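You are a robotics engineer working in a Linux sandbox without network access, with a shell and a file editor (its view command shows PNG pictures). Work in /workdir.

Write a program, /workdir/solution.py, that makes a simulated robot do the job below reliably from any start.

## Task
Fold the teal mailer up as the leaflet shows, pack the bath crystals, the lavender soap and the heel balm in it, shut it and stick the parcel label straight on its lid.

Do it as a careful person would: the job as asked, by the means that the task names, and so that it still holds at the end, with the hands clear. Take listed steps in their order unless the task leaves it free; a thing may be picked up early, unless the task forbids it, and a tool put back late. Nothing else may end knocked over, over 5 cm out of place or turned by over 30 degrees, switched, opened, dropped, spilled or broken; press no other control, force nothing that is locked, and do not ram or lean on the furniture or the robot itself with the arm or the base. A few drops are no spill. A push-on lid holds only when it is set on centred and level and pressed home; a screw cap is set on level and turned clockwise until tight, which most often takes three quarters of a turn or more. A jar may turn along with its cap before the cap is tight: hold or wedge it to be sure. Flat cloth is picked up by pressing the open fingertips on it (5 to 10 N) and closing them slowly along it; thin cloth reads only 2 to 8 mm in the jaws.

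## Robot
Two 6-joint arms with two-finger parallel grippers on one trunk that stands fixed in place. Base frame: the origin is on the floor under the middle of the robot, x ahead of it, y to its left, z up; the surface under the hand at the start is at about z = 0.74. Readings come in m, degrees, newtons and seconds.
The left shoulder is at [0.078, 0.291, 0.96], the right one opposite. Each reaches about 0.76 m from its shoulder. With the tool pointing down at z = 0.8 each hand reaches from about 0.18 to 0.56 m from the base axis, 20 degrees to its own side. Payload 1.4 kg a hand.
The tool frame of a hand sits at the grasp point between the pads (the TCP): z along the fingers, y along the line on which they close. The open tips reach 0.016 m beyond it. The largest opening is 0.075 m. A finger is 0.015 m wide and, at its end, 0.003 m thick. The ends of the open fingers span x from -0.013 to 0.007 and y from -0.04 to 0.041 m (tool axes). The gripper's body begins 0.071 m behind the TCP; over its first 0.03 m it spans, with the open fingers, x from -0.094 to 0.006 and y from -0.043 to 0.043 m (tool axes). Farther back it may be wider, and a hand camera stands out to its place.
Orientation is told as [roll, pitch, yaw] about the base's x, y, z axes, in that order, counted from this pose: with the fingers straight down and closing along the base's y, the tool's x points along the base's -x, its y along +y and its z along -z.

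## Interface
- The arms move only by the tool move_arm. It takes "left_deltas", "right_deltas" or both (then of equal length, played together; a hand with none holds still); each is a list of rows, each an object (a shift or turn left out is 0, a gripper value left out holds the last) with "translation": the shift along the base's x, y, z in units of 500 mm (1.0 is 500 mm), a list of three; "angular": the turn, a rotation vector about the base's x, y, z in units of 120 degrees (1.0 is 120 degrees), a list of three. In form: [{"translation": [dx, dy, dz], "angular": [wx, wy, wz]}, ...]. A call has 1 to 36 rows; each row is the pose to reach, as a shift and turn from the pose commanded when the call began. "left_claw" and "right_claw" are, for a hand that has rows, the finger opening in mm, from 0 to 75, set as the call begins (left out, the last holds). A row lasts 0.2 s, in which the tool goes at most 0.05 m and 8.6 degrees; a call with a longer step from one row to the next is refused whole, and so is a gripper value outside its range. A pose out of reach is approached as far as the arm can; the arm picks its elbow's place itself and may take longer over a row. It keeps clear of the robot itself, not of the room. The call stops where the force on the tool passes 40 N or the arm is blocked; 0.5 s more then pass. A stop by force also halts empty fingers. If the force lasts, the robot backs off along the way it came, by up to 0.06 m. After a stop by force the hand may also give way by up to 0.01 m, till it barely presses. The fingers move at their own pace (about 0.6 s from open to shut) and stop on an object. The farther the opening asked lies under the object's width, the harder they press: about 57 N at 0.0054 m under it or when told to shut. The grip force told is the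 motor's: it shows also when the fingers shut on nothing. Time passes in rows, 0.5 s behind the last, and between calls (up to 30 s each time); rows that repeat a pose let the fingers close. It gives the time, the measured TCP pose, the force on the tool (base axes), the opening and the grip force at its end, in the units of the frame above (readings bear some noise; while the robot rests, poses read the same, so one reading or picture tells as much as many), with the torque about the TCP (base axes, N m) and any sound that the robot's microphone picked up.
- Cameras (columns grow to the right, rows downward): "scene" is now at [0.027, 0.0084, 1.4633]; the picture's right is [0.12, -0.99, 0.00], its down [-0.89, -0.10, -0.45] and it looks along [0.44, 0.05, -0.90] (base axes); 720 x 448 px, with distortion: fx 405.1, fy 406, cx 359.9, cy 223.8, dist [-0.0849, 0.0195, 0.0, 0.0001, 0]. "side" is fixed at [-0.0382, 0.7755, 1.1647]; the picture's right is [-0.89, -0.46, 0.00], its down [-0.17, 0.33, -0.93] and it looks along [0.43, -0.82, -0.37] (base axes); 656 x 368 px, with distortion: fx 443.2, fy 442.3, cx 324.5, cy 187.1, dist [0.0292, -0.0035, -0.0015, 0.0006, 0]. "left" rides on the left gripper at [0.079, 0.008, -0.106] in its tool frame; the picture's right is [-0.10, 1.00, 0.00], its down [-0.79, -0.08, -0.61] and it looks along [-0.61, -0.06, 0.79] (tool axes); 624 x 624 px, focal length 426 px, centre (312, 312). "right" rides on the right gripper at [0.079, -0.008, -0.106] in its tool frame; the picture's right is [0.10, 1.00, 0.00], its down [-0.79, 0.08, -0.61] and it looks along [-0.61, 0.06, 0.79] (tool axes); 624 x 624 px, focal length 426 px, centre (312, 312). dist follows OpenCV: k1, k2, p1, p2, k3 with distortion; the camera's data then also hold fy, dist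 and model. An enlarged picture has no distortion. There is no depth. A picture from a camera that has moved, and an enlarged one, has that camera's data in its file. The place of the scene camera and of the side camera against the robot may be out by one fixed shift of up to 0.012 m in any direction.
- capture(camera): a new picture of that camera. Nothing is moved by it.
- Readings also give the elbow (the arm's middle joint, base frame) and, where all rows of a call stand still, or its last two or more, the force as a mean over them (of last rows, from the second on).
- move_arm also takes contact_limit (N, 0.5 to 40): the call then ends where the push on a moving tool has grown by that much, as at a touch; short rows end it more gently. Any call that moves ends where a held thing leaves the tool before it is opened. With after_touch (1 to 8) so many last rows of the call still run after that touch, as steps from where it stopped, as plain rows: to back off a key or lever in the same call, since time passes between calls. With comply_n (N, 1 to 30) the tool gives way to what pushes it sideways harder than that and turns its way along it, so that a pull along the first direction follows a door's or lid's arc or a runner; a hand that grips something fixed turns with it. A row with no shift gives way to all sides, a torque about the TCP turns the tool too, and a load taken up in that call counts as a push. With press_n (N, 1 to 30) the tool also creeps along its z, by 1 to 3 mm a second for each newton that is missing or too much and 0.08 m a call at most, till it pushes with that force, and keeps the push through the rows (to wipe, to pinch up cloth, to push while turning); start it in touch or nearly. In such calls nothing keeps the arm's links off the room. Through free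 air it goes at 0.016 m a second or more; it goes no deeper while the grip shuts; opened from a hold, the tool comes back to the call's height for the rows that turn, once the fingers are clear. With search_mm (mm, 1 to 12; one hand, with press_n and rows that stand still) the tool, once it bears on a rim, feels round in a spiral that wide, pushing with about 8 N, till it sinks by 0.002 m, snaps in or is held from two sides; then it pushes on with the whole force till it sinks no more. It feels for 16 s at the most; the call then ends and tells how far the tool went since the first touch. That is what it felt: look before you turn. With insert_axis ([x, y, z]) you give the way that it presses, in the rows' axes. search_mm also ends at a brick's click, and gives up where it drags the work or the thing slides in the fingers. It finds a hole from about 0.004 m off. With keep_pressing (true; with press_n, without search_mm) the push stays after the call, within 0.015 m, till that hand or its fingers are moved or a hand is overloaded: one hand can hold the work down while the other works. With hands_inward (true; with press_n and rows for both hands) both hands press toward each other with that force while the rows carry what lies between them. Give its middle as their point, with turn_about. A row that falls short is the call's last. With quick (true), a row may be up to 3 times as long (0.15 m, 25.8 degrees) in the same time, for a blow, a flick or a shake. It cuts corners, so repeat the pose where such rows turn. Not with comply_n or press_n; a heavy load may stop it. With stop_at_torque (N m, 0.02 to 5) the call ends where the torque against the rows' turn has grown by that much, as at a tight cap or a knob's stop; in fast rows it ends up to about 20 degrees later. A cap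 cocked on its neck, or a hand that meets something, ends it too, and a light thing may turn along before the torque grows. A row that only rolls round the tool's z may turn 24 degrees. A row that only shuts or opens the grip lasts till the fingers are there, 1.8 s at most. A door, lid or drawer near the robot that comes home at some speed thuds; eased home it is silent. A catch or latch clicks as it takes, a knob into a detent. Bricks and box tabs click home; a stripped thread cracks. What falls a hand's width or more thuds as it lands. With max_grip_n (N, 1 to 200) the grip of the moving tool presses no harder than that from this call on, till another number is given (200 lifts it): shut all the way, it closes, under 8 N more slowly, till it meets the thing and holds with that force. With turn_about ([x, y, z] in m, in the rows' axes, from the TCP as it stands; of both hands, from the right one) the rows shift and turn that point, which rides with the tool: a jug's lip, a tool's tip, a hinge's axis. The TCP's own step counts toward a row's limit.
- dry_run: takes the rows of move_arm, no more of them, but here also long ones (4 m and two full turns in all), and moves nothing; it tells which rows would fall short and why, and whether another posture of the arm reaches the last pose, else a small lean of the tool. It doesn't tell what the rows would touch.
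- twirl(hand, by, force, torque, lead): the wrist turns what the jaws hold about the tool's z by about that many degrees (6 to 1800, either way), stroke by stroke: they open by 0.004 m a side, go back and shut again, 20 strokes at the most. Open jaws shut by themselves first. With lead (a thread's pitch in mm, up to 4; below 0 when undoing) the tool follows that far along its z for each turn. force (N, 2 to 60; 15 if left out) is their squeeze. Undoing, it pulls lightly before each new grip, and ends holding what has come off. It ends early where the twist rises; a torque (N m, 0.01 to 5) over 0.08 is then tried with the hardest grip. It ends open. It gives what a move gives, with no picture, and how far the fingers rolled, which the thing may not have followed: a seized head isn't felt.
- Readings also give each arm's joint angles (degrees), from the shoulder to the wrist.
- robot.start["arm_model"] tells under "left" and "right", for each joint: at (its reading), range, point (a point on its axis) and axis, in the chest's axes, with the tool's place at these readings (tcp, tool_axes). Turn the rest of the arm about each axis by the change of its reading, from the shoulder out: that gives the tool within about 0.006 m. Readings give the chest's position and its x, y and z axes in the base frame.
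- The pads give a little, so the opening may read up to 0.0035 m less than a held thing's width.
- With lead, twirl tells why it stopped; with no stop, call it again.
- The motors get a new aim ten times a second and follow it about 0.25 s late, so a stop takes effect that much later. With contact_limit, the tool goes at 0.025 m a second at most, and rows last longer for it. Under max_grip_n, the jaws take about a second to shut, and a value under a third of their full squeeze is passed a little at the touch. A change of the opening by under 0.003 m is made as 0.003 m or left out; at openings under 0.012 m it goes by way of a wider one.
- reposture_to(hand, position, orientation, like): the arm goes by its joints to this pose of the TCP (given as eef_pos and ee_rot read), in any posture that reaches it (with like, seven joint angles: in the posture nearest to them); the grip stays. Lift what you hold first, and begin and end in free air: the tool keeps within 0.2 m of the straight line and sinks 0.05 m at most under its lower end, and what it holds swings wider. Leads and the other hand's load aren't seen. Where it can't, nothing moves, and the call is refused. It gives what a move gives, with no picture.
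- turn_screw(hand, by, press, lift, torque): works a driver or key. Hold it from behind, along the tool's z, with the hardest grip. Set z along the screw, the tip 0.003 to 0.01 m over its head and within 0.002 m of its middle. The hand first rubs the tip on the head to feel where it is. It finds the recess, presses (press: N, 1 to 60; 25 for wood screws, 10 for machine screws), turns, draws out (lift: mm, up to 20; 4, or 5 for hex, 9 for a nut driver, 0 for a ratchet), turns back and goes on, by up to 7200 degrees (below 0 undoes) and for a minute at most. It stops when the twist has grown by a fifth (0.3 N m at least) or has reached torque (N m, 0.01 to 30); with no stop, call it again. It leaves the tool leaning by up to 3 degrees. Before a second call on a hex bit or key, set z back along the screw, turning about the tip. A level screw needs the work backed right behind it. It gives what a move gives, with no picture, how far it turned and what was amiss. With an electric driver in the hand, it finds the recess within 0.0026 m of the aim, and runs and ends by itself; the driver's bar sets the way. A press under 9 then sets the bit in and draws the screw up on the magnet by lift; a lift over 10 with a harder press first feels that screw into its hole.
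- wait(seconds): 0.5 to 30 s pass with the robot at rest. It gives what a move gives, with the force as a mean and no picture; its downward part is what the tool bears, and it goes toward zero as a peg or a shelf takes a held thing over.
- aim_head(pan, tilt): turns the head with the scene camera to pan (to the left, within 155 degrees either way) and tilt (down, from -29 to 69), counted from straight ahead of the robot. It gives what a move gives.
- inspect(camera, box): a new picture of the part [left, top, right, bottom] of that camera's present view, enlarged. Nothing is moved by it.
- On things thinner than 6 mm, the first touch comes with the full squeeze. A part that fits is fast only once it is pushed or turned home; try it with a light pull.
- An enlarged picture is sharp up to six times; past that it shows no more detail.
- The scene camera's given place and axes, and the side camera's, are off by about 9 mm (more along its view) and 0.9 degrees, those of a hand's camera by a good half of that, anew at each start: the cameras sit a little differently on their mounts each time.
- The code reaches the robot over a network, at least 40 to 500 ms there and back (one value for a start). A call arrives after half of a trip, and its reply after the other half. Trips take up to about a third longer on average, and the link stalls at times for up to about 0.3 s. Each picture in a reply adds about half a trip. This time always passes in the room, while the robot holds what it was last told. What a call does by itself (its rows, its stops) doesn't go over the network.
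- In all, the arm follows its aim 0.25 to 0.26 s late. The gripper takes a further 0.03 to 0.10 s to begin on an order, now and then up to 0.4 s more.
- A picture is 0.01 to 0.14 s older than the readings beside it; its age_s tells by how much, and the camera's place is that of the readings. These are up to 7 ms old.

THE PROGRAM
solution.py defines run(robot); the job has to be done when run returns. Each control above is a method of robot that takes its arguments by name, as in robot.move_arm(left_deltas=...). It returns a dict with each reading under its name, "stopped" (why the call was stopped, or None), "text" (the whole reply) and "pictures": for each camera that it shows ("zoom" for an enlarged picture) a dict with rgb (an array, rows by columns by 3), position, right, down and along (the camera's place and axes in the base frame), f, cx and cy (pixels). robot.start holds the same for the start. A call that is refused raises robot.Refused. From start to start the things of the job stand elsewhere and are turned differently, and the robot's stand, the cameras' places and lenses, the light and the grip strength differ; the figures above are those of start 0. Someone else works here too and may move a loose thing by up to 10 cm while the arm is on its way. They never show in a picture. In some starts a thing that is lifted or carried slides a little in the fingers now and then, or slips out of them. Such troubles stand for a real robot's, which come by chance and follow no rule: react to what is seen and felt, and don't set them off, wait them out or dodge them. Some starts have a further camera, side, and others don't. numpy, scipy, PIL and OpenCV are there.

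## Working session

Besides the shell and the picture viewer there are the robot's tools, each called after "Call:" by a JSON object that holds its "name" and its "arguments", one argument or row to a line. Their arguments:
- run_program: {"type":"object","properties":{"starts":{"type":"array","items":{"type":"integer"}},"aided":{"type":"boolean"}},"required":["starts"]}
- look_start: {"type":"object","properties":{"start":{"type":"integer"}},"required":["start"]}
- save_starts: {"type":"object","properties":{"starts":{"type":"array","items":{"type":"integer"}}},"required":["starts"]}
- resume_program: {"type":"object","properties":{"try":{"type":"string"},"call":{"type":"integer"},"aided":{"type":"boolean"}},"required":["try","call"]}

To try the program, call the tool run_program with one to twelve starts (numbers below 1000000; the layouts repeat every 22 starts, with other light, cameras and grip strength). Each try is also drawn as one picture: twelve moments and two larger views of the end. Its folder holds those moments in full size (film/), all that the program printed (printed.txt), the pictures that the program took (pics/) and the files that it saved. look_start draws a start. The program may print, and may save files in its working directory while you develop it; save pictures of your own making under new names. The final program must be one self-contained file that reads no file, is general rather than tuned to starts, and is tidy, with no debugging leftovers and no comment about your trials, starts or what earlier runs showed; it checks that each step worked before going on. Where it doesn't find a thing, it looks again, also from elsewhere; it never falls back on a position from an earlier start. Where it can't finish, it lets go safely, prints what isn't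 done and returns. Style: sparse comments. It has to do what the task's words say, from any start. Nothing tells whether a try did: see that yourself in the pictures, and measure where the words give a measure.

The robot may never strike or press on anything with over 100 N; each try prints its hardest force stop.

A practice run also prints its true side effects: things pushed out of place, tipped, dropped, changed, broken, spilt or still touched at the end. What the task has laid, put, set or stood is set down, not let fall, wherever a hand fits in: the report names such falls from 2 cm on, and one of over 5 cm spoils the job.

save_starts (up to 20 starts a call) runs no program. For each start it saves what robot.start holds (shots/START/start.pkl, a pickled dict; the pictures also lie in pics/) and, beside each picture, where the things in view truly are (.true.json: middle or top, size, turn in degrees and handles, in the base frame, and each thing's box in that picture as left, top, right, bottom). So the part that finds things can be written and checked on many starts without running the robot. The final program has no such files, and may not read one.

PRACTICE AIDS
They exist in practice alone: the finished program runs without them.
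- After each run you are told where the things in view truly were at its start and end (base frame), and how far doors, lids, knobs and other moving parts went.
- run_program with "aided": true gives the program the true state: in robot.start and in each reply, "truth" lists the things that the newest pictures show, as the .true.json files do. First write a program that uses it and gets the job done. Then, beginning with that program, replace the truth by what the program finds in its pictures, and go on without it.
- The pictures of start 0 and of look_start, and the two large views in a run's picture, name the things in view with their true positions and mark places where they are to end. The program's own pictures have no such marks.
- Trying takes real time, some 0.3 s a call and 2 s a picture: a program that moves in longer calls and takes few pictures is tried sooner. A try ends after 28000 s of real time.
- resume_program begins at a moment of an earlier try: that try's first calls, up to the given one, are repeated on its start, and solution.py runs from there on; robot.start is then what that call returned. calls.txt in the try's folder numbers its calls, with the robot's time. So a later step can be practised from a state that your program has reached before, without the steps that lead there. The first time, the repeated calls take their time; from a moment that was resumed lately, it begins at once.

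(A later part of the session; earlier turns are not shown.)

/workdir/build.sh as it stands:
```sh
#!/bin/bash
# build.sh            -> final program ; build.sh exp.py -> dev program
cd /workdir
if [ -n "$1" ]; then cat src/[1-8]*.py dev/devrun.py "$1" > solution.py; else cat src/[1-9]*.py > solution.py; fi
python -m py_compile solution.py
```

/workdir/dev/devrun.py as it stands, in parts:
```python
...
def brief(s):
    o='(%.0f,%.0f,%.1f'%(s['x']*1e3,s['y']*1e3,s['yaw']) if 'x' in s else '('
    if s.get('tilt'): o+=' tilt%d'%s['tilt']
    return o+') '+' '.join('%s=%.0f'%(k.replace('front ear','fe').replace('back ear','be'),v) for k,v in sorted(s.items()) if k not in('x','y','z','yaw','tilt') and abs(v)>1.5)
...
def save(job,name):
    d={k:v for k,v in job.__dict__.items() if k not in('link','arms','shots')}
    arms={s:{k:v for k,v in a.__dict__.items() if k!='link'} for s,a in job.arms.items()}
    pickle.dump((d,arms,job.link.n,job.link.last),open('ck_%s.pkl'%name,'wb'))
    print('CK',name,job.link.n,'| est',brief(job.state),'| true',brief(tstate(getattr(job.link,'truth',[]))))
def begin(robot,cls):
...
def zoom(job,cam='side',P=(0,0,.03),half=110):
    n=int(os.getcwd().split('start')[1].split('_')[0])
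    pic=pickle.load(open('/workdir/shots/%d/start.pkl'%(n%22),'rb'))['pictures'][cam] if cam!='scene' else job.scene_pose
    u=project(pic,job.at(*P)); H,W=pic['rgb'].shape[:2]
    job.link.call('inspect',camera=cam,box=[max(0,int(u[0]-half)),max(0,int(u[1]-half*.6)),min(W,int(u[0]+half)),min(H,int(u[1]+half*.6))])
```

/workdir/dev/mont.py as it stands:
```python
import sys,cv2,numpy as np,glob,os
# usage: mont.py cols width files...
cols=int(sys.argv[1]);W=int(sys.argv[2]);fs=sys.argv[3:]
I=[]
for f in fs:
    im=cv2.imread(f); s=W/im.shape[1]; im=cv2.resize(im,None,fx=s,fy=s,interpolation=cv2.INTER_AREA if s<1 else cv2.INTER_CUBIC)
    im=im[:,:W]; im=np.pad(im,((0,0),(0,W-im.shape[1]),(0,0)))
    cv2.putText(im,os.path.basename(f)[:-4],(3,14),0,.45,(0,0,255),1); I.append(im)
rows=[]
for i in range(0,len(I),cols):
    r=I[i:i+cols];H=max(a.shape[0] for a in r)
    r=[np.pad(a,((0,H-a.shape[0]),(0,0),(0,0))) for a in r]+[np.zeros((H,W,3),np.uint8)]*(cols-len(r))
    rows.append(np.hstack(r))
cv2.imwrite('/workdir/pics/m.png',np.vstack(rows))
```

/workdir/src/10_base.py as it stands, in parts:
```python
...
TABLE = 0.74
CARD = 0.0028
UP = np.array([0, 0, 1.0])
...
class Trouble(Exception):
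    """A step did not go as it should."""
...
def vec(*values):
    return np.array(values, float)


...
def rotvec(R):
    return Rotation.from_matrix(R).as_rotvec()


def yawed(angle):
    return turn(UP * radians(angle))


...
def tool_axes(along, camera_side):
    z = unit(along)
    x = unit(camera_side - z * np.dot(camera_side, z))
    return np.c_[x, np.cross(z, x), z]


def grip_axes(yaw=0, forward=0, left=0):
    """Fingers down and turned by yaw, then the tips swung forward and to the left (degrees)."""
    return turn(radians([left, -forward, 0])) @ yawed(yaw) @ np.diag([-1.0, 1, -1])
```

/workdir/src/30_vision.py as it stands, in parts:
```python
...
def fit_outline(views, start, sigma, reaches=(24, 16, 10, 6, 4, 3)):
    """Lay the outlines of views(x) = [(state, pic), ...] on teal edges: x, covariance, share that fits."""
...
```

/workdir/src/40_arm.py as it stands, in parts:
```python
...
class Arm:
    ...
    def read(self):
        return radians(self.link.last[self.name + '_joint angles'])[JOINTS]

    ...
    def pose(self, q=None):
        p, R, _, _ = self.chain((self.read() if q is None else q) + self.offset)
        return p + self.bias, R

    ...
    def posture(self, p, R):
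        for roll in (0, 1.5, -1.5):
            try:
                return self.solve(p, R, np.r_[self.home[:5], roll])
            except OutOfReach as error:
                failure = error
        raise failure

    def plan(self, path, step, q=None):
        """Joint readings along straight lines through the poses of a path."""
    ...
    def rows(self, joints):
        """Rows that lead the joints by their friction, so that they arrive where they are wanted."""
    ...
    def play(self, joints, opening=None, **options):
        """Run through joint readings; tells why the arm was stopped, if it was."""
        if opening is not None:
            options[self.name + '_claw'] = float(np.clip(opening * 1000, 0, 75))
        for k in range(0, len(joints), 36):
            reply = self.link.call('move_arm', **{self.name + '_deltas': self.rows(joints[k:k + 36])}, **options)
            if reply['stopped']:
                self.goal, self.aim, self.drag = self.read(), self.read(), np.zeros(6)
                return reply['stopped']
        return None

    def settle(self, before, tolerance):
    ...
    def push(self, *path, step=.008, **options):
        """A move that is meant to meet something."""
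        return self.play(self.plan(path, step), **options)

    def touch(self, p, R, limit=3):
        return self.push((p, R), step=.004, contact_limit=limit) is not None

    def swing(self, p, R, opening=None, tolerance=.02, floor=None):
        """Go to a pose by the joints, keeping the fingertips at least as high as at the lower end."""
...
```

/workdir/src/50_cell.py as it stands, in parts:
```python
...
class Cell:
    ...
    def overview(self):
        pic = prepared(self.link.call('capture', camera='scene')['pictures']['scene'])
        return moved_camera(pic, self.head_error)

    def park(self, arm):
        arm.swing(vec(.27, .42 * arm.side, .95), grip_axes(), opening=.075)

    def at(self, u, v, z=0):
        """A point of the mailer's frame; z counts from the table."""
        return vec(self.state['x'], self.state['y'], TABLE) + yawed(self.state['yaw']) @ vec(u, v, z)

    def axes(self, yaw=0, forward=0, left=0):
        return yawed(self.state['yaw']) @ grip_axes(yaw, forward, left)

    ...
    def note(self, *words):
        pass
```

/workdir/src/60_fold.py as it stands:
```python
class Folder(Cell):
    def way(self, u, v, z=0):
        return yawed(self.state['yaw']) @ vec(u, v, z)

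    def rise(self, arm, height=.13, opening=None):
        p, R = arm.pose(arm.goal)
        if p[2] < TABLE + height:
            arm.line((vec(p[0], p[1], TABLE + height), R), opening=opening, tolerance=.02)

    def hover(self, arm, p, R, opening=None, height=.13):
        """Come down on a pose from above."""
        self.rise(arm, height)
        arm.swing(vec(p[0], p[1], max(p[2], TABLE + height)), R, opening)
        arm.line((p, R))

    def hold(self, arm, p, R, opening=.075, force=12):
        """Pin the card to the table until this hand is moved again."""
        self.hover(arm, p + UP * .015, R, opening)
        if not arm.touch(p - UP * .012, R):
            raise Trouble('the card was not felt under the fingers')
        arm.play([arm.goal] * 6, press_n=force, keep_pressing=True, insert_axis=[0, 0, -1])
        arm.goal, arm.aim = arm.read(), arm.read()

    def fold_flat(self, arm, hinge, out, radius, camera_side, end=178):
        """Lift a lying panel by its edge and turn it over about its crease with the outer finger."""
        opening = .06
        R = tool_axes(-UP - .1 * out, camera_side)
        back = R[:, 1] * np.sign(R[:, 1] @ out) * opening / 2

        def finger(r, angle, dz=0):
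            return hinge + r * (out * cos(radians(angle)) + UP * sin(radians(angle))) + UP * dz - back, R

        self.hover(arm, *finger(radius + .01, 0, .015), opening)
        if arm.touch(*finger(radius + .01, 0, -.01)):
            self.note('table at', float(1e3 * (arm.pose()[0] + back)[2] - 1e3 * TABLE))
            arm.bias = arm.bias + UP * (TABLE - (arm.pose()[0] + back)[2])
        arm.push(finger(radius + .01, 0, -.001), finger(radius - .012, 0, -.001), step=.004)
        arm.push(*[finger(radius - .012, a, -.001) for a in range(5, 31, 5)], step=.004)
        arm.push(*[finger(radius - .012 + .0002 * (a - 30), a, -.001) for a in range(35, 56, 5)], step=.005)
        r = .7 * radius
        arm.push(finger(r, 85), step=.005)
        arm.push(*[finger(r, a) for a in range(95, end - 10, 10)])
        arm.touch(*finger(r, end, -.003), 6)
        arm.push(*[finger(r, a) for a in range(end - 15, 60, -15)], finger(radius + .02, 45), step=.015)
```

Call:
{"name": "resume_program", "arguments": {
  "try": "018_start0",
  "call": 56,
  "aided": true
}}

```text
start 0: the program ran to its end; ended at 147 s after 28 calls; force stops 0; side effects: gift box back is still touched; gift box left back ear is still touched; picture: runs/020_start0/film.png
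truly, at the start (base frame, m): teal mailer middle [0.345, 0.034, 0.741], turned -94.0 degrees; bath crystals middle [0.48, 0.276, 0.748], turned -140.0 degrees; teal mailer inside top [0.349, 0.034, 0.743], turned -94.0 degrees; lavender soap middle [0.407, 0.4, 0.748], turned 60.0 degrees; heel balm middle [0.299, -0.25, 0.748], turned -10.0 degrees; parcel label middle [0.506, -0.308, 0.815], turned -117.0 degrees; teal mailer right front ear middle [0.249, -0.081, 0.741], turned to -0.0 degrees (shut 90.0, open 0.0); teal mailer right outer wall middle [0.338, -0.096, 0.741], turned to -0.0 degrees (shut 90.0, open 0.0); teal mailer right wall top middle [0.335, -0.13, 0.741], turned to 0.0 degrees (shut 90.0, open 0.0); teal mailer front wall middle [0.255, 0.04, 0.741], turned to 0.0 degrees (shut 90.0, open 0.0); teal mailer left front ear middle [0.264, 0.161, 0.741], turned to -0.0 degrees (shut 90.0, open 0.0); teal mailer left outer wall middle [0.353, 0.164, 0.741], turned to -0.0 degrees (shut 90.0, open 0.0); teal mailer right inner wall middle [0.333, -0.165, 0.741], turned to 0.0 degrees (shut 90.0, open 0.0); teal mailer left wall top middle [0.356, 0.199, 0.741], turned to 0.0 degrees (shut 90.0, open 0.0); teal mailer left inner wall middle [0.358, 0.233, 0.741], turned to 0.0 degrees (shut 90.0, open 0.0); teal mailer right back ear middle [0.427, -0.092, 0.741], turned to 0.0 degrees (shut 90.0, open 0.0)
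truly, at the end (base frame, m): teal mailer middle [0.347, 0.036, 0.742], turned -93.0 degrees; bath crystals middle [0.48, 0.276, 0.748], turned -140.0 degrees; teal mailer inside top [0.351, 0.036, 0.743], turned -93.0 degrees; lavender soap middle [0.407, 0.4, 0.748], turned 60.0 degrees; heel balm middle [0.299, -0.25, 0.748], turned -10.0 degrees; parcel label middle [0.506, -0.308, 0.815], turned -117.0 degrees; teal mailer left back ear middle [0.442, 0.145, 0.759], turned to 40.6 degrees (shut 90.0, open 0.0); teal mailer back wall middle [0.437, 0.031, 0.741], turned to -0.0 degrees (shut 90.0, open 0.0); teal mailer right back ear middle [0.428, -0.09, 0.742], turned to 0.0 degrees (shut 90.0, open 0.0); teal mailer left outer wall middle [0.354, 0.166, 0.742], turned to 0.0 degrees (shut 90.0, open 0.0); teal mailer right lid wing middle [0.52, -0.085, 0.742], turned to 0.0 degrees (shut 90.0, open 0.0); teal mailer lid middle [0.526, 0.025, 0.741], turned to 0.0 degrees (shut 90.0, open 0.0); teal mailer left lid wing middle [0.533, 0.135, 0.742], turned to 0.0 degrees (shut 90.0, open 0.0); teal mailer left wall top middle [0.357, 0.201, 0.742], turned to -0.0 degrees (shut 90.0, open 0.0); teal mailer right outer wall middle [0.339, -0.094, 0.742], turned to 0.0 degrees (shut 90.0, open 0.0); teal mailer left inner wall middle [0.359, 0.235, 0.742], turned to -0.0 degrees (shut 90.0, open 0.0)
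truly, parts that move: teal mailer right front ear turns from 90 (shut) to 0 (open) degrees: -0 at the start, -0 to -0 on the way, -0 at the end; teal mailer right outer wall turns from 90 (shut) to 0 (open) degrees: -0 at the start, -0 to -0 on the way, 0 at the end; teal mailer right wall top turns from 90 (shut) to 0 (open) degrees: 0 at the start, 0 to 0 on the way, -0 at the end; teal mailer front wall turns from 90 (shut) to 0 (open) degrees: 0 at the start, 0 to 0 on the way, 0 at the end; teal mailer left front ear turns from 90 (shut) to 0 (open) degrees: -0 at the start, -0 to -0 on the way, -0 at the end; teal mailer left outer wall turns from 90 (shut) to 0 (open) degrees: -0 at the start, -0 to -0 on the way, 0 at the end; teal mailer right inner wall turns from 90 (shut) to 0 (open) degrees: 0 at the start, 0 to 0 on the way, -0 at the end; teal mailer left wall top turns from 90 (shut) to 0 (open) degrees: 0 at the start, 0 to 0 on the way, -0 at the end
CK hold 61 | est (344,35,-3.0)  | true (346,34,-3.0) 
[ 0.0016  0.0296 -0.0045]
62 l 84,129,130 at 83,128,132 F-3,1,-1 w60.1  (346,35,-3.0) 
63 l 84,129,19 at 82,127,20 F-0,-0,-0 w60.1  (346,35,-3.0) 
64 l 84,129,-6 at 83,127,2 F0,-0,0 w60.1 stopped in row 7 (left hand):  (346,36,-3.0) 
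65 l 84,109,3 at 83,120,4 F-1,3,1 w60.3  (347,36,-3.0) 
67 l 84,109,7 at 84,120,5 F1,3,-1 w60.3  (347,36,-3.0) 
68 l 84,109,11 at 84,120,7 F-1,2,-1 w60.3  (347,36,-3.0) beL=2
70 l 84,108,15 at 84,120,10 F-1,2,-1 w60.3  (347,36,-3.0) beL=6
71 l 84,107,19 at 84,119,13 F0,2,-1 w60.3  (347,36,-3.0) beL=10
73 l 84,105,22 at 84,119,17 F1,2,-2 w60.3  (347,36,-3.0) beL=13
74 l 84,103,25 at 84,118,20 F0,3,-2 w60.3  (347,36,-3.0) beL=16
76 l 84,101,29 at 84,117,23 F-1,3,-1 w60.3  (347,36,-3.0) beL=20
77 l 84,99,32 at 84,115,26 F0,3,-0 w60.3  (347,36,-3.0) beL=24
79 l 84,96,35 at 84,113,31 F0,4,1 w60.3  (347,36,-3.0) beL=29
80 l 84,94,37 at 84,111,34 F-0,4,-0 w60.3  (347,36,-3.0) beL=34
82 l 84,91,39 at 84,109,37 F1,4,0 w60.3  (347,36,-3.0) beL=37
83 l 84,87,42 at 84,107,39 F0,4,0 w60.3  (347,36,-3.0) beL=40
```

```bash
cd /workdir && ls runs/020_start0/pics/*.png | tail -8; python dev/mont.py 3 480 $(ls runs/020_start0/pics/*zoom.png | tail -6)
```

```text
runs/020_start0/pics/082_scene.png
runs/020_start0/pics/088_zoom.png
runs/020_start0/pics/091_zoom.png
runs/020_start0/pics/095_zoom.png
runs/020_start0/pics/098_zoom.png
runs/020_start0/pics/101_zoom.png
runs/020_start0/pics/104_zoom.png
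runs/020_start0/pics/108_zoom.png
```

View /workdir/pics/m.png

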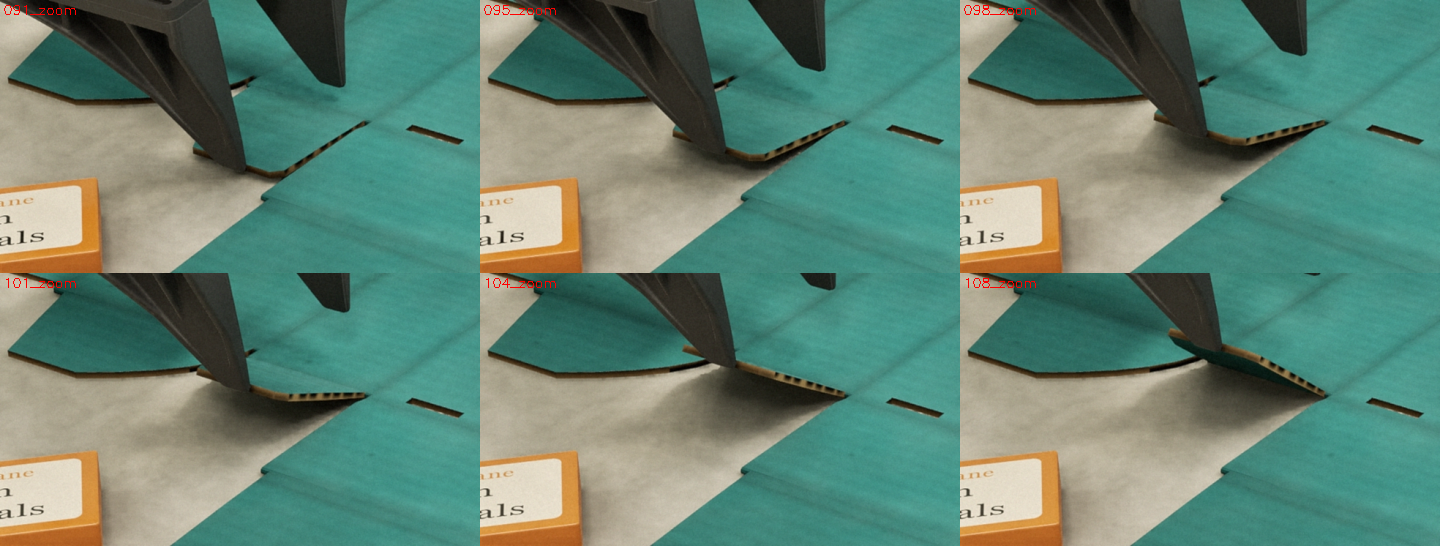

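```bash
cd /workdir && cat runs/020_start0/calls.txt | tail -32 | tr '\n' ';'
```

```text
53 105.9 s wait;54 106.1 s capture;55 111.2 s move_arm;56 111.9 s capture;57 116.3 s move_arm;58 118.0 s move_arm;59 120.2 s move_arm;60 122.2 s move_arm;61 122.4 s capture;62 125.8 s move_arm;63 127.5 s move_arm;64 129.8 s move_arm;65 132.0 s move_arm;66 132.2 s inspect;67 133.3 s move_arm;68 134.3 s move_arm;69 134.6 s inspect;70 135.7 s move_arm;71 136.7 s move_arm;72 136.9 s inspect;73 138.0 s move_arm;74 139.0 s move_arm;75 139.3 s inspect;76 140.4 s move_arm;77 141.3 s move_arm;78 141.6 s inspect;79 142.7 s move_arm;80 143.7 s move_arm;81 143.9 s inspect;82 145.0 s move_arm;83 146.1 s move_arm;84 146.3 s inspect;
```

```bash
cd /workdir && python - <<'E'
s=open('src/60_fold.py').read()
i=s.index("    def fold_flat")
s=s[:i]+'''    def fold_flat(self, arm, hinge, out, radius, camera_side, end=178):
        """Lift a lying panel by its edge and turn it over about its crease with the outer finger."""
        opening = .06
        R = tool_axes(-UP - .15 * out, camera_side)
        back = R[:, 1] * np.sign(R[:, 1] @ out) * opening / 2

        def finger(r, angle, further=0, higher=0):
            return hinge + out * (r * cos(radians(angle)) + further) + UP * (r * sin(radians(angle)) + higher) - back, R

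        self.hover(arm, *finger(radius, 0, .01, .015), opening)
        if arm.touch(*finger(radius, 0, .01, -.005)):
            self.note('table at', float(1e3 * (arm.pose()[0] + back)[2] - 1e3 * TABLE))
            arm.bias = arm.bias + UP * (TABLE - (arm.pose()[0] + back)[2])
        arm.push(finger(radius, 0, .01, -.001), *[finger(radius, a, -.012, -.001) for a in range(0, 46, 5)], step=.004)
        arm.push(finger(radius, 35, .016), finger(radius, 0, .016, .004), step=.01)
        depth = .015
        arm.push(finger(radius, 0, -.008, .004), *[finger(radius, a, -.006, -depth) for a in range(25, 86, 10)], step=.006)
        r = radius - depth
        arm.push(*[finger(r, a) for a in range(100, end - 10, 10)])
        arm.touch(*finger(r, end, 0, -.004), 6)
        arm.push(*[finger(r, a) for a in range(end - 15, 60, -15)], finger(radius + .02, 45), step=.015)


'''
open('src/60_fold.py','w').write(s)
E
cat > dev/e.py <<'E'
RESUME='020_start0/ck_hold.pkl'
def run(robot):
    job=begin(robot,Folder); L,R=job.arms[1],job.arms[-1]
    job.verbose=True
    job.fold_flat(L,job.at(.084,.095),job.way(0,1),.054,job.way(-1,0))
    job.verbose=False; job.rise(L); job.park(L)
    job.hold(R,job.at(.035,-.05,CARD),job.axes(0,0,20),0)
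    job.verbose=True
    job.fold_flat(L,job.at(-.059,.055),job.way(-1,0),.063,job.way(0,1))
    job.overview(); zoom(job); save(job,'front')
    A=job.axes(-90)
    job.hover(L,job.at(-.03,.055,.045),A,0)
    L.push(*[(job.at(-.059-.045*cos(radians(a)),.055,.045*sin(radians(a))+.003),A) for a in range(110,-1,-10)])
    L.touch(job.at(-.104,.055,-.01),A,5)
    L.push(*[(job.at(-.059-.045*cos(radians(a)),.055,.045*sin(radians(a))+.003),A) for a in range(10,130,10)])
    zoom(job)
E
./build.sh dev/e.py
```

```text
(no output)
```

Call:
{"name": "resume_program", "arguments": {
  "try": "020_start0",
  "call": 61,
  "aided": true
}}

```text
start 0: the program ran to its end; ended at 206 s after 35 calls; force stops 0; side effects: gift box is still touched; picture: runs/021_start0/film.png
truly, at the start (base frame, m): teal mailer middle [0.345, 0.034, 0.741], turned -94.0 degrees; bath crystals middle [0.48, 0.276, 0.748], turned -140.0 degrees; teal mailer inside top [0.349, 0.034, 0.743], turned -94.0 degrees; lavender soap middle [0.407, 0.4, 0.748], turned 60.0 degrees; heel balm middle [0.299, -0.25, 0.748], turned -10.0 degrees; parcel label middle [0.506, -0.308, 0.815], turned -117.0 degrees; teal mailer right front ear middle [0.249, -0.081, 0.741], turned to -0.0 degrees (shut 90.0, open 0.0); teal mailer right outer wall middle [0.338, -0.096, 0.741], turned to -0.0 degrees (shut 90.0, open 0.0); teal mailer right wall top middle [0.335, -0.13, 0.741], turned to 0.0 degrees (shut 90.0, open 0.0); teal mailer front wall middle [0.255, 0.04, 0.741], turned to 0.0 degrees (shut 90.0, open 0.0); teal mailer left front ear middle [0.264, 0.161, 0.741], turned to -0.0 degrees (shut 90.0, open 0.0); teal mailer left outer wall middle [0.353, 0.164, 0.741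], turned to -0.0 degrees (shut 90.0, open 0.0); teal mailer right inner wall middle [0.333, -0.165, 0.741], turned to 0.0 degrees (shut 90.0, open 0.0); teal mailer left wall top middle [0.356, 0.199, 0.741], turned to 0.0 degrees (shut 90.0, open 0.0); teal mailer left inner wall middle [0.358, 0.233, 0.741], turned to 0.0 degrees (shut 90.0, open 0.0); teal mailer right back ear middle [0.427, -0.092, 0.741], turned to 0.0 degrees (shut 90.0, open 0.0)
truly, at the end (base frame, m): teal mailer middle [0.349, 0.04, 0.741], turned -94.0 degrees; bath crystals middle [0.48, 0.276, 0.748], turned -140.0 degrees; teal mailer inside top [0.353, 0.04, 0.743], turned -94.0 degrees; lavender soap middle [0.407, 0.4, 0.748], turned 60.0 degrees; heel balm middle [0.299, -0.25, 0.748], turned -10.0 degrees; parcel label middle [0.506, -0.308, 0.815], turned -117.0 degrees; teal mailer right outer wall middle [0.34, -0.09, 0.742], turned to 0.0 degrees (shut 90.0, open 0.0); teal mailer right back ear middle [0.429, -0.087, 0.742], turned to 0.0 degrees (shut 90.0, open 0.0); teal mailer back wall middle [0.439, 0.033, 0.741], turned to 0.0 degrees (shut 90.0, open 0.0); teal mailer front wall middle [0.259, 0.046, 0.742], turned to -0.0 degrees (shut 90.0, open 0.0); teal mailer left front ear middle [0.268, 0.167, 0.742], turned to 0.0 degrees (shut 90.0, open 0.0); teal mailer left outer wall middle [0.358, 0.17, 0.742], turned to 0.0 degrees (shut 90.0, open 0.0); teal mailer right wall top middle [0.337, -0.125, 0.742], turned to -0.0 degrees (shut 90.0, open 0.0); teal mailer left wall top middle [0.36, 0.204, 0.742], turned to 0.0 degrees (shut 90.0, open 0.0); teal mailer left back ear middle [0.444, 0.127, 0.768], turned to 92.4 degrees (shut 90.0, open 0.0); teal mailer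 right front ear middle [0.251, -0.075, 0.742], turned to 0.0 degrees (shut 90.0, open 0.0)
truly, parts that move: teal mailer right front ear turns from 90 (shut) to 0 (open) degrees: -0 at the start, -0 to -0 on the way, 0 at the end; teal mailer right outer wall turns from 90 (shut) to 0 (open) degrees: -0 at the start, -0 to -0 on the way, 0 at the end; teal mailer right wall top turns from 90 (shut) to 0 (open) degrees: 0 at the start, 0 to 0 on the way, -0 at the end; teal mailer front wall turns from 90 (shut) to 0 (open) degrees: 0 at the start, 0 to 1.3 on the way, -0 at the end; teal mailer left front ear turns from 90 (shut) to 0 (open) degrees: -0 at the start, -0 to -0 on the way, 0 at the end; teal mailer left outer wall turns from 90 (shut) to 0 (open) degrees: -0 at the start, -0 to -0 on the way, 0 at the end; teal mailer right inner wall turns from 90 (shut) to 0 (open) degrees: 0 at the start, 0 to 0 on the way, -0 at the end; teal mailer left wall top turns from 90 (shut) to 0 (open) degrees: 0 at the start, 0 to 0 on the way, 0 at the end
62 l 84,129,130 at 82,128,132 F-3,2,-0 w60.1  (346,35,-3.0) 
63 l 84,129,19 at 84,126,20 F-0,-1,0 w60.1  (346,36,-3.0) 
64 l 84,129,-1 at 83,127,2 F0,-1,1 w60.1 stopped in row 5 (left hand):  (346,36,-3.0) 
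table at -2.597
65 l 84,92,42 at 81,95,39 F1,-1,-1 w60.1  (346,36,-3.0) beL=12
66 l 84,135,8 at 82,136,8 F-2,-0,1 w60.1  (346,36,-3.0) beL=12
67 l 84,64,43 at 83,73,42 F-2,2,1 w60.1  (346,36,-3.0) beL=82
68 l 84,29,18 at 84,34,19 F-1,1,0 w60.1  (346,36,-3.0) beL=159
69 l 84,26,2 at 85,32,12 F1,-0,1 w60.1 stopped in row 5 (left hand):  (346,36,-3.0) beL=172
70 l 84,118,57 at 83,117,54 F3,-1,-1 w60.1  (346,36,-3.0) beL=92
79 l -102,55,130 at -100,55,128 F-0,1,0 w60.1  (347,37,-3.0) 
80 l -102,55,19 at -101,54,19 F0,-1,1 w60.1  (347,37,-3.0) 
81 l -102,55,-1 at -101,55,1 F-1,-1,1 w60.1 stopped in row 5 (left hand):  (347,37,-3.0) 
table at -3.313
82 l -62,55,48 at -65,56,46 F-1,1,-1 w60.1  (348,39,-4.0) 
83 l -108,55,8 at -109,59,15 F-0,0,2 w60.1  (348,39,-4.0)  left hand out of reach, approached as far as the arm can: row 8 (row 8: the arm would meet the robot's body; short by 0.008 m and 0.0 degrees)
84 l -29,55,52 at -29,59,59 F-1,0,-0 w60.1  (348,39,-4.0) beL=92
85 l 16,55,21 at 18,59,28 F-2,1,1 w60.1  (349,39,-4.0) beL=92
86 l 19,55,2 at 19,59,12 F-2,1,3 w60.1  (349,39,-4.0) beL=92
87 l -88,55,63 at -87,57,70 F2,-1,-1 w60.1  (349,39,-4.0) 
CK front 89 | est (344,35,-3.0)  | true (349,39,-4.0) 
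90 l -88,55,130 at -86,58,136 F1,-0,-1 w60.1  (349,39,-4.0) 
91 l -30,55,130 at -30,57,133 F-2,2,-1 w0.0  (349,39,-4.0) beL=92
92 l -30,55,45 at -29,56,48 F-1,0,1 w0.0  (349,40,-4.0) beL=92
93 l -104,55,3 at -105,56,8 F0,1,6 w0.0  (349,40,-4.0) 
94 l -104,55,-10 at -104,57,9 F0,-0,1 w0.0 stopped in row 4 (left hand):  (349,40,-4.0) 
95 l -37,55,42 at -36,53,39 F-1,1,-1 w0.0  (349,40,-4.0) beL=92
```

```bash
cd /workdir && cat > dev/e.py <<'E'
RESUME='018_start0/ck_cal.pkl'
def run(robot):
    job=begin(robot,Folder); L,R=job.arms[1],job.arms[-1]
    def probe(tag,path):
        st=(L.aim.copy(),L.goal.copy(),L.drag.copy())
        js=[L.posture(*p) for p in path]; rows=L.rows(js); L.aim,L.goal,L.drag=st
        r=robot.dry_run(left_deltas=rows)
        print(tag,r['text'][:330].replace('\n',' | '))
    probe('trunk',[(vec(x,.1,.78),grip_axes(-90)) for x in np.arange(.3,.12,-.02)])
    probe('trunk0',[(vec(x,.05,.78),grip_axes(0)) for x in np.arange(.3,.12,-.02)])
    for yr in (0,90):
        R.swing(vec(.4,-.05,.80),grip_axes(yr))
        for yl in (0,-90):
            for x in (.4,.3):
                probe('R%d L%d x%.1f'%(yr,yl,x),[(vec(x,y,.80),grip_axes(yl)) for y in np.arange(.25,-.06,-.02)])
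E
./build.sh dev/e.py
```

```text
(no output)
```

Call:
{"name": "resume_program", "arguments": {
  "try": "018_start0",
  "call": 56,
  "aided": true
}}

```text
start 0: the program ran to its end; ended at 123 s after 12 calls; force stops 0; side effects: none; picture: runs/022_start0/film.png
truly, at the start (base frame, m): teal mailer middle [0.345, 0.034, 0.741], turned -94.0 degrees; bath crystals middle [0.48, 0.276, 0.748], turned -140.0 degrees; teal mailer inside top [0.349, 0.034, 0.743], turned -94.0 degrees; lavender soap middle [0.407, 0.4, 0.748], turned 60.0 degrees; heel balm middle [0.299, -0.25, 0.748], turned -10.0 degrees; parcel label middle [0.506, -0.308, 0.815], turned -117.0 degrees; teal mailer right front ear middle [0.249, -0.081, 0.741], turned to -0.0 degrees (shut 90.0, open 0.0); teal mailer right outer wall middle [0.338, -0.096, 0.741], turned to -0.0 degrees (shut 90.0, open 0.0); teal mailer right wall top middle [0.335, -0.13, 0.741], turned to 0.0 degrees (shut 90.0, open 0.0); teal mailer front wall middle [0.255, 0.04, 0.741], turned to 0.0 degrees (shut 90.0, open 0.0); teal mailer left front ear middle [0.264, 0.161, 0.741], turned to -0.0 degrees (shut 90.0, open 0.0); teal mailer left outer wall middle [0.353, 0.164, 0.741], turned to -0.0 degrees (shut 90.0, open 0.0); teal mailer right inner wall middle [0.333, -0.165, 0.741], turned to 0.0 degrees (shut 90.0, open 0.0); teal mailer left wall top middle [0.356, 0.199, 0.741], turned to 0.0 degrees (shut 90.0, open 0.0); teal mailer left inner wall middle [0.358, 0.233, 0.741], turned to 0.0 degrees (shut 90.0, open 0.0); teal mailer right back ear middle [0.427, -0.092, 0.741], turned to 0.0 degrees (shut 90.0, open 0.0)
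truly, at the end (base frame, m): teal mailer middle [0.345, 0.034, 0.741], turned -94.0 degrees; bath crystals middle [0.48, 0.276, 0.748], turned -140.0 degrees; teal mailer inside top [0.349, 0.034, 0.743], turned -94.0 degrees; lavender soap middle [0.407, 0.4, 0.748], turned 60.0 degrees; heel balm middle [0.299, -0.25, 0.748], turned -10.0 degrees; parcel label middle [0.506, -0.308, 0.815], turned -117.0 degrees; teal mailer right back ear middle [0.427, -0.092, 0.741], turned to 0.0 degrees (shut 90.0, open 0.0); teal mailer right outer wall middle [0.338, -0.096, 0.741], turned to -0.0 degrees (shut 90.0, open 0.0); teal mailer back wall middle [0.436, 0.029, 0.741], turned to -0.0 degrees (shut 90.0, open 0.0); teal mailer right wall top middle [0.335, -0.13, 0.741], turned to 0.0 degrees (shut 90.0, open 0.0); teal mailer right lid wing middle [0.519, -0.087, 0.741], turned to 0.0 degrees (shut 90.0, open 0.0); teal mailer right inner wall middle [0.333, -0.165, 0.741], turned to 0.0 degrees (shut 90.0, open 0.0); teal mailer lid middle [0.525, 0.023, 0.741], turned to -0.0 degrees (shut 90.0, open 0.0); teal mailer right front ear middle [0.249, -0.081, 0.741], turned to -0.0 degrees (shut 90.0, open 0.0); teal mailer front wall middle [0.255, 0.04, 0.741], turned to 0.0 degrees (shut 90.0, open 0.0); teal mailer left back ear middle [0.442, 0.15, 0.741], turned to 0.0 degrees (shut 90.0, open 0.0)
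truly, parts that move: teal mailer right front ear turns from 90 (shut) to 0 (open) degrees: -0 at the start, -0 to -0 on the way, -0 at the end; teal mailer right outer wall turns from 90 (shut) to 0 (open) degrees: -0 at the start, -0 to -0 on the way, -0 at the end; teal mailer right wall top turns from 90 (shut) to 0 (open) degrees: 0 at the start, 0 to 0 on the way, 0 at the end; teal mailer front wall turns from 90 (shut) to 0 (open) degrees: 0 at the start, 0 to 0 on the way, 0 at the end; teal mailer left front ear turns from 90 (shut) to 0 (open) degrees: -0 at the start, -0 to -0 on the way, -0 at the end; teal mailer left outer wall turns from 90 (shut) to 0 (open) degrees: -0 at the start, -0 to -0 on the way, -0 at the end; teal mailer right inner wall turns from 90 (shut) to 0 (open) degrees: 0 at the start, 0 to 0 on the way, 0 at the end; teal mailer left wall top turns from 90 (shut) to 0 (open) degrees: 0 at the start, 0 to 0 on the way, 0 at the end
trunk left hand would fall short: row 5, 6, 7, 8, 9 (row 5: the arm would meet the robot's body; short by 0.01 m and 0.0 degrees; no clear posture reaches the last pose from here)
trunk0 left hand would fall short: row 8, 9 (row 8: the arm would meet the robot's body; short by 0.014 m and 0.0 degrees; no clear posture reaches the last pose from here)
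R0 L0 x0.4 left hand would fall short: row 9, 10, 11, 12, 13, 14, 15, 16 (row 9: the arm would meet the other arm; short by 0.013 m and 0.0 degrees; no clear posture reaches the last pose from here)
R0 L0 x0.3 left hand would fall short: row 12, 13, 14, 15, 16 (row 12: the arm would meet the other arm; short by 0.014 m and 0.0 degrees; no clear posture reaches the last pose from here; it does with the tool turned by [0.0, -15.0, 0.0] degrees about the base axes)
R0 L-90 x0.4 left hand would fall short: row 8, 9, 10, 11, 12, 13, 14, 15, 16 (row 8: the arm would meet the other arm; short by 0.004 m and 0.0 degrees; no clear posture reaches the last pose from here)
R0 L-90 x0.3 left hand would fall short: row 13, 14, 15, 16 (row 13: the arm would meet the other arm; short by 0.019 m and 0.0 degrees; another posture of the arm reaches the last pose)
R90 L0 x0.4 left hand would fall short: row 8, 9, 10, 11, 12, 13, 14, 15, 16 (row 8: the arm would meet the other arm; short by 0.009 m and 0.0 degrees; no clear posture reaches the last pose from here)
R90 L0 x0.3 left hand would fall short: row 9, 10, 11, 12, 13, 14, 15, 16 (row 9: the arm would meet the other arm; short by 0.02 m and 0.0 degrees; no clear posture reaches the last pose from here; it does with the tool turned by [-11.0, -11.0, 0.0] degrees about the base axes)
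R90 L-90 x0.4 left hand would fall short: row 5, 6, 7, 8, 9, 10, 11, 12, 13, 14, 15, 16 (row 5: the arm would meet the other arm; short by 0.015 m and 0.0 degrees; no clear posture reaches the last pose from here)
R90 L-90 x0.3 left hand would fall short: row 8, 9, 10, 11, 12, 13, 14, 15, 16 (row 8: the arm would meet the other arm; short by 0.013 m and 0.0 degrees; no clear posture reaches the last pose from here; it does with the tool turned by [15.0, 0.0, 0.0] degrees about the base axes)
```

```bash
cd /workdir && python - <<'E'
s=open('src/40_arm.py').read()
s=s.replace('''            if reply['stopped']:
                self.goal, self.aim, self.drag = self.read(), self.read(), np.zeros(6)
                return reply['stopped']
        return None
''','''            if reply['stopped'] or 'out of reach' in reply['text']:
                self.resync()
                return reply['stopped'] or 'out of reach'
        return None

    def resync(self):
        self.goal, self.aim, self.drag = self.read(), self.read(), np.zeros(6)
''')
open('src/40_arm.py','w').write(s)
s=open('src/60_fold.py').read()
s=s.replace("arm.goal, arm.aim = arm.read(), arm.read()","arm.resync()")
s=s.replace("-UP - .15 * out","-UP - .2 * out")
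s=s.replace('''        if arm.touch(*finger(radius, 0, .01, -.005)):
            self.note('table at', float(1e3 * (arm.pose()[0] + back)[2] - 1e3 * TABLE))
            arm.bias = arm.bias + UP * (TABLE - (arm.pose()[0] + back)[2])
        arm.push(finger(radius, 0, .01, -.001), *[finger(radius, a, -.012, -.001) for a in range(0, 46, 5)], step=.004)
''','''        arm.touch(*finger(radius, 0, .01, -.006))
        low = float((arm.pose()[0] + back)[2] - TABLE)
        self.note('table at', 1e3 * low)
        arm.push(*[finger(radius, a, -.012, low) for a in range(0, 46, 5)], step=.004)
''')
s=s.replace('''    def fold_flat''','''    def slide(self, arm, u, v, x, y, yaw):
        """Drag the card under two fingertips."""
        self.hover(arm, self.at(u, v, .018), self.axes(-90 * arm.side), .075)
        if not arm.touch(self.at(u, v, -.01), self.axes(-90 * arm.side)):
            raise Trouble('the card was not felt under the fingers')
        p, R = arm.pose()
        spin = yawed(yaw - self.state['yaw'])
        end = vec(x, y, TABLE) + spin @ (p - self.at(0, 0))
        arm.play([arm.goal] * 4 + arm.plan([(end, spin @ R)], .006) + [arm.goal] * 0, press_n=8)
        arm.resync()
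        p2, R2 = arm.pose()
        spin = R2 @ R.T
        origin = p2 + spin @ (self.at(0, 0) - p)
        self.state.update(x=origin[0], y=origin[1], yaw=self.state['yaw'] + degrees(rotvec(spin)[2]))
        self.rise(arm)

    def track(self, pics, loose=(), sigma=(.01, .01, 3), reaches=(16, 10, 6, 4, 3)):
        """Update the mailer's place, and the angles of the loose creases, from pictures."""
        keys = ['x', 'y', 'yaw', *loose]
        start = [self.state.get(key, 0) for key in keys]
        x, cov, share = fit_outline(lambda x: [({**self.state, **dict(zip(keys, x))}, pic) for pic in pics],
                                    start, [*sigma] + [15] * len(loose), reaches)
        self.state.update(zip(keys, x))
        self.note('track', self.state, share)
        return share

    def fold_flat''')
open('src/60_fold.py','w').write(s)
E
cat > dev/e.py <<'E'
RESUME='018_start0/ck_cal.pkl'
def run(robot):
    job=begin(robot,Folder); L,R=job.arms[1],job.arms[-1]
    job.verbose=True
    job.slide(L,.03,0,.39,.03,15); print(brief(job.state))
    job.slide(L,.03,0,.39,.03,0); print(brief(job.state))
    job.verbose=False;job.park(L); job.track([job.overview()]); save(job,'slid')
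    job.hold(R,job.at(.035,-.122,CARD),job.axes())
    job.track([job.overview()])
    job.verbose=True
    job.fold_flat(L,job.at(-.059,.055),job.way(-1,0),.063,job.way(0,1))
    job.overview(); zoom(job); save(job,'front')
    A=job.axes(-90)
    job.hover(L,job.at(-.03,.055,.045),A,0)
    L.push(*[(job.at(-.059-.045*cos(radians(a)),.055,.045*sin(radians(a))+.003),A) for a in range(110,-1,-10)])
    L.touch(job.at(-.104,.055,-.01),A,5)
    L.push(*[(job.at(-.059-.045*cos(radians(a)),.055,.045*sin(radians(a))+.003),A) for a in range(10,130,10)])
    zoom(job)
E
./build.sh dev/e.py
```

```text
(no output)
```

Call:
{"name": "resume_program", "arguments": {
  "try": "018_start0",
  "call": 56,
  "aided": true
}}

```text
start 0: the program ran to its end; ended at 198 s after 40 calls; force stops 0; side effects: gift box is still touched; gift box right roll is still touched; picture: runs/023_start0/film.png
truly, at the start (base frame, m): teal mailer middle [0.345, 0.034, 0.741], turned -94.0 degrees; bath crystals middle [0.48, 0.276, 0.748], turned -140.0 degrees; teal mailer inside top [0.349, 0.034, 0.743], turned -94.0 degrees; lavender soap middle [0.407, 0.4, 0.748], turned 60.0 degrees; heel balm middle [0.299, -0.25, 0.748], turned -10.0 degrees; parcel label middle [0.506, -0.308, 0.815], turned -117.0 degrees; teal mailer right front ear middle [0.249, -0.081, 0.741], turned to -0.0 degrees (shut 90.0, open 0.0); teal mailer right outer wall middle [0.338, -0.096, 0.741], turned to -0.0 degrees (shut 90.0, open 0.0); teal mailer right wall top middle [0.335, -0.13, 0.741], turned to 0.0 degrees (shut 90.0, open 0.0); teal mailer front wall middle [0.255, 0.04, 0.741], turned to 0.0 degrees (shut 90.0, open 0.0); teal mailer left front ear middle [0.264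, 0.161, 0.741], turned to -0.0 degrees (shut 90.0, open 0.0); teal mailer left outer wall middle [0.353, 0.164, 0.741], turned to -0.0 degrees (shut 90.0, open 0.0); teal mailer right inner wall middle [0.333, -0.165, 0.741], turned to 0.0 degrees (shut 90.0, open 0.0); teal mailer left wall top middle [0.356, 0.199, 0.741], turned to 0.0 degrees (shut 90.0, open 0.0); teal mailer left inner wall middle [0.358, 0.233, 0.741], turned to 0.0 degrees (shut 90.0, open 0.0); teal mailer right back ear middle [0.427, -0.092, 0.741], turned to 0.0 degrees (shut 90.0, open 0.0)
truly, at the end (base frame, m): teal mailer middle [0.375, 0.036, 0.742], turned -89.0 degrees; bath crystals middle [0.48, 0.276, 0.748], turned -140.0 degrees; teal mailer inside top [0.379, 0.036, 0.743], turned -89.0 degrees; lavender soap middle [0.407, 0.4, 0.748], turned 60.0 degrees; heel balm middle [0.299, -0.25, 0.748], turned -10.0 degrees; parcel label middle [0.506, -0.308, 0.815], turned -117.0 degrees; teal mailer right outer wall middle [0.378, -0.094, 0.741], turned to -0.0 degrees (shut 90.0, open 0.0); teal mailer right back ear middle [0.467, -0.084, 0.742], turned to 0.1 degrees (shut 90.0, open 0.0); teal mailer right wall top middle [0.378, -0.129, 0.741], turned to 0.0 degrees (shut 90.0, open 0.0); teal mailer right inner wall middle [0.379, -0.163, 0.742], turned to 0.0 degrees (shut 90.0, open 0.0); teal mailer front wall middle [0.285, 0.034, 0.742], turned to -0.0 degrees (shut 90.0, open 0.0); teal mailer left front ear middle [0.284, 0.156, 0.742], turned to 0.0 degrees (shut 90.0, open 0.0); teal mailer left outer wall middle [0.373, 0.166, 0.742], turned to 0.0 degrees (shut 90.0, open 0.0); teal mailer right front ear middle [0.288, -0.087, 0.742], turned to 0.0 degrees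 (shut 90.0, open 0.0); teal mailer left wall top middle [0.373, 0.201, 0.742], turned to -0.0 degrees (shut 90.0, open 0.0); teal mailer back wall middle [0.466, 0.037, 0.741], turned to 0.0 degrees (shut 90.0, open 0.0)
truly, parts that move: teal mailer right front ear turns from 90 (shut) to 0 (open) degrees: -0 at the start, -0 to -0 on the way, 0 at the end; teal mailer right outer wall turns from 90 (shut) to 0 (open) degrees: -0 at the start, -0 to -0 on the way, -0 at the end; teal mailer right wall top turns from 90 (shut) to 0 (open) degrees: 0 at the start, 0 to 0 on the way, 0 at the end; teal mailer front wall turns from 90 (shut) to 0 (open) degrees: 0 at the start, 0 to 1.1 on the way, -0 at the end; teal mailer left front ear turns from 90 (shut) to 0 (open) degrees: -0 at the start, -0 to -0 on the way, 0 at the end; teal mailer left outer wall turns from 90 (shut) to 0 (open) degrees: -0 at the start, -0 to -0 on the way, 0 at the end; teal mailer right inner wall turns from 90 (shut) to 0 (open) degrees: 0 at the start, 0 to 0 on the way, 0 at the end; teal mailer left wall top turns from 90 (shut) to 0 (open) degrees: 0 at the start, 0 to 0 on the way, -0 at the end
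57 l 30,0,130 at 31,-1,129 F-2,3,-0 w75.0  (345,34,-4.0) 
58 l 30,0,18 at 27,-2,17 F-0,1,1 w75.0  (345,34,-4.0) 
59 l 30,0,18 at 28,1,17 F-2,1,0 w75.0  (345,34,-4.0) 
60 l 30,0,-10 at 30,-1,2 F-0,-0,1 w75.0 stopped in row 6 (left hand):  (345,34,-4.0) 
61 l 75,6,2 at 72,0,1 F-4,1,5 w74.8  (374,35,1.0) 
62 l 30,-1,130 at 36,6,107 F-1,0,-2 w75.0  (374,35,1.0) 
63 l 30,-1,130 at 33,3,127 F-1,1,-1 w75.0  (374,35,1.0) 
(386,25,14.3) 
64 l 30,-1,130 at 30,-1,130 F-2,2,-1 w75.0  (374,35,1.0) 
65 l 30,0,130 at 31,-1,130 F1,-1,0 w75.0  (374,35,1.0) 
66 l 30,0,18 at 30,-1,19 F0,-0,0 w75.0  (374,35,1.0) 
67 l 30,0,-10 at 28,1,2 F0,-0,0 w75.0 stopped in row 6 (left hand):  (374,35,1.0) 
68 l 32,-2,2 at 30,-7,2 F0,-3,8 w75.0  (374,35,1.0) 
69 l 28,1,130 at 27,5,113 F-0,-1,-1 w75.0  (374,36,1.0) 
(389,25,0.5) 
track (373,36,1.7)  0.971
CK slid 71 | est (373,36,1.7)  | true (374,36,1.0) 
track (373,36,1.7)  0.845
78 l -103,55,130 at -102,56,127 F1,-1,1 w60.1  (374,36,1.0) 
79 l -103,55,21 at -103,57,18 F0,0,1 w60.1  (374,36,1.0) 
80 l -103,55,21 at -103,57,18 F1,0,-1 w60.1  (374,36,1.0) 
81 l -103,55,-0 at -104,57,6 F-0,0,0 w60.1 stopped in row 6 (left hand):  (374,36,1.0) 
table at 0.234
82 l -62,55,51 at -65,55,50 F-0,1,-2 w60.1  (375,36,1.0) 
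83 l -109,55,10 at -111,58,9 F0,0,1 w60.1  (375,36,1.0) 
84 l -29,55,54 at -31,57,53 F-1,1,-0 w60.1  (375,36,1.0) 
85 l 16,55,22 at 14,56,23 F-0,1,2 w60.1  (375,36,1.0) 
86 l 18,55,4 at 19,55,8 F-2,1,3 w60.1  (375,36,1.0) 
87 l -88,55,65 at -88,57,65 F1,-0,-0 w60.1  (375,36,1.0) 
CK front 89 | est (373,36,1.7)  | true (375,36,1.0) 
90 l -88,55,130 at -89,56,130 F0,1,-0 w60.1  (375,36,1.0) 
91 l -30,55,130 at -31,57,130 F-1,1,0 w0.0  (375,36,1.0) 
92 l -30,55,45 at -30,55,46 F0,-1,1 w0.0  (375,36,1.0) 
93 l -104,55,3 at -105,55,3 F-0,1,2 w0.0  (375,36,1.0) 
94 l -104,55,-10 at -105,56,2 F0,-0,0 w0.0 stopped in row 2 (left hand):  (375,36,1.0) 
95 l -37,55,42 at -38,55,40 F-1,2,-0 w0.0  (375,36,1.0)
```

```bash
cd /workdir && cat > dev/e.py <<'E'
RESUME='023_start0/ck_slid.pkl'
def run(robot):
    job=begin(robot,Folder); L,R=job.arms[1],job.arms[-1]
    job.hold(R,job.at(.035,-.122,CARD),job.axes())
    job.track([job.overview()]); save(job,'hold')
    job.verbose=True
    arm=L; hinge=job.at(-.059,.055); out=job.way(-1,0); radius=.063; opening=.06
    A=tool_axes(-UP-.2*out,job.way(0,1)); back=A[:,1]*np.sign(A[:,1]@out)*opening/2
    def finger(r,angle,further=0,higher=0): return hinge + out * (r * cos(radians(angle)) + further) + UP * (r * sin(radians(angle)) + higher) - back, A
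    print(back)
    job.hover(arm,*finger(radius,0,.01,.015),opening)
    arm.touch(*finger(radius,0,.01,-.006))
    low = float((arm.pose()[0] + back)[2] - TABLE)-.004
    for d in (.01,.004,0,-.004,-.008,-.012):
        arm.push(finger(radius,0,d,low),step=.004)
        if d in(.01,0,-.012): zoom(job,P=(-.122,.055,.01),half=45)
    for a in range(5,46,5):
        arm.push(finger(radius,a,-.012,low),step=.004)
        if a in(5,10,30): zoom(job,P=(-.122,.055,.01),half=45)
E
./build.sh dev/e.py
```

```text
(no output)
```

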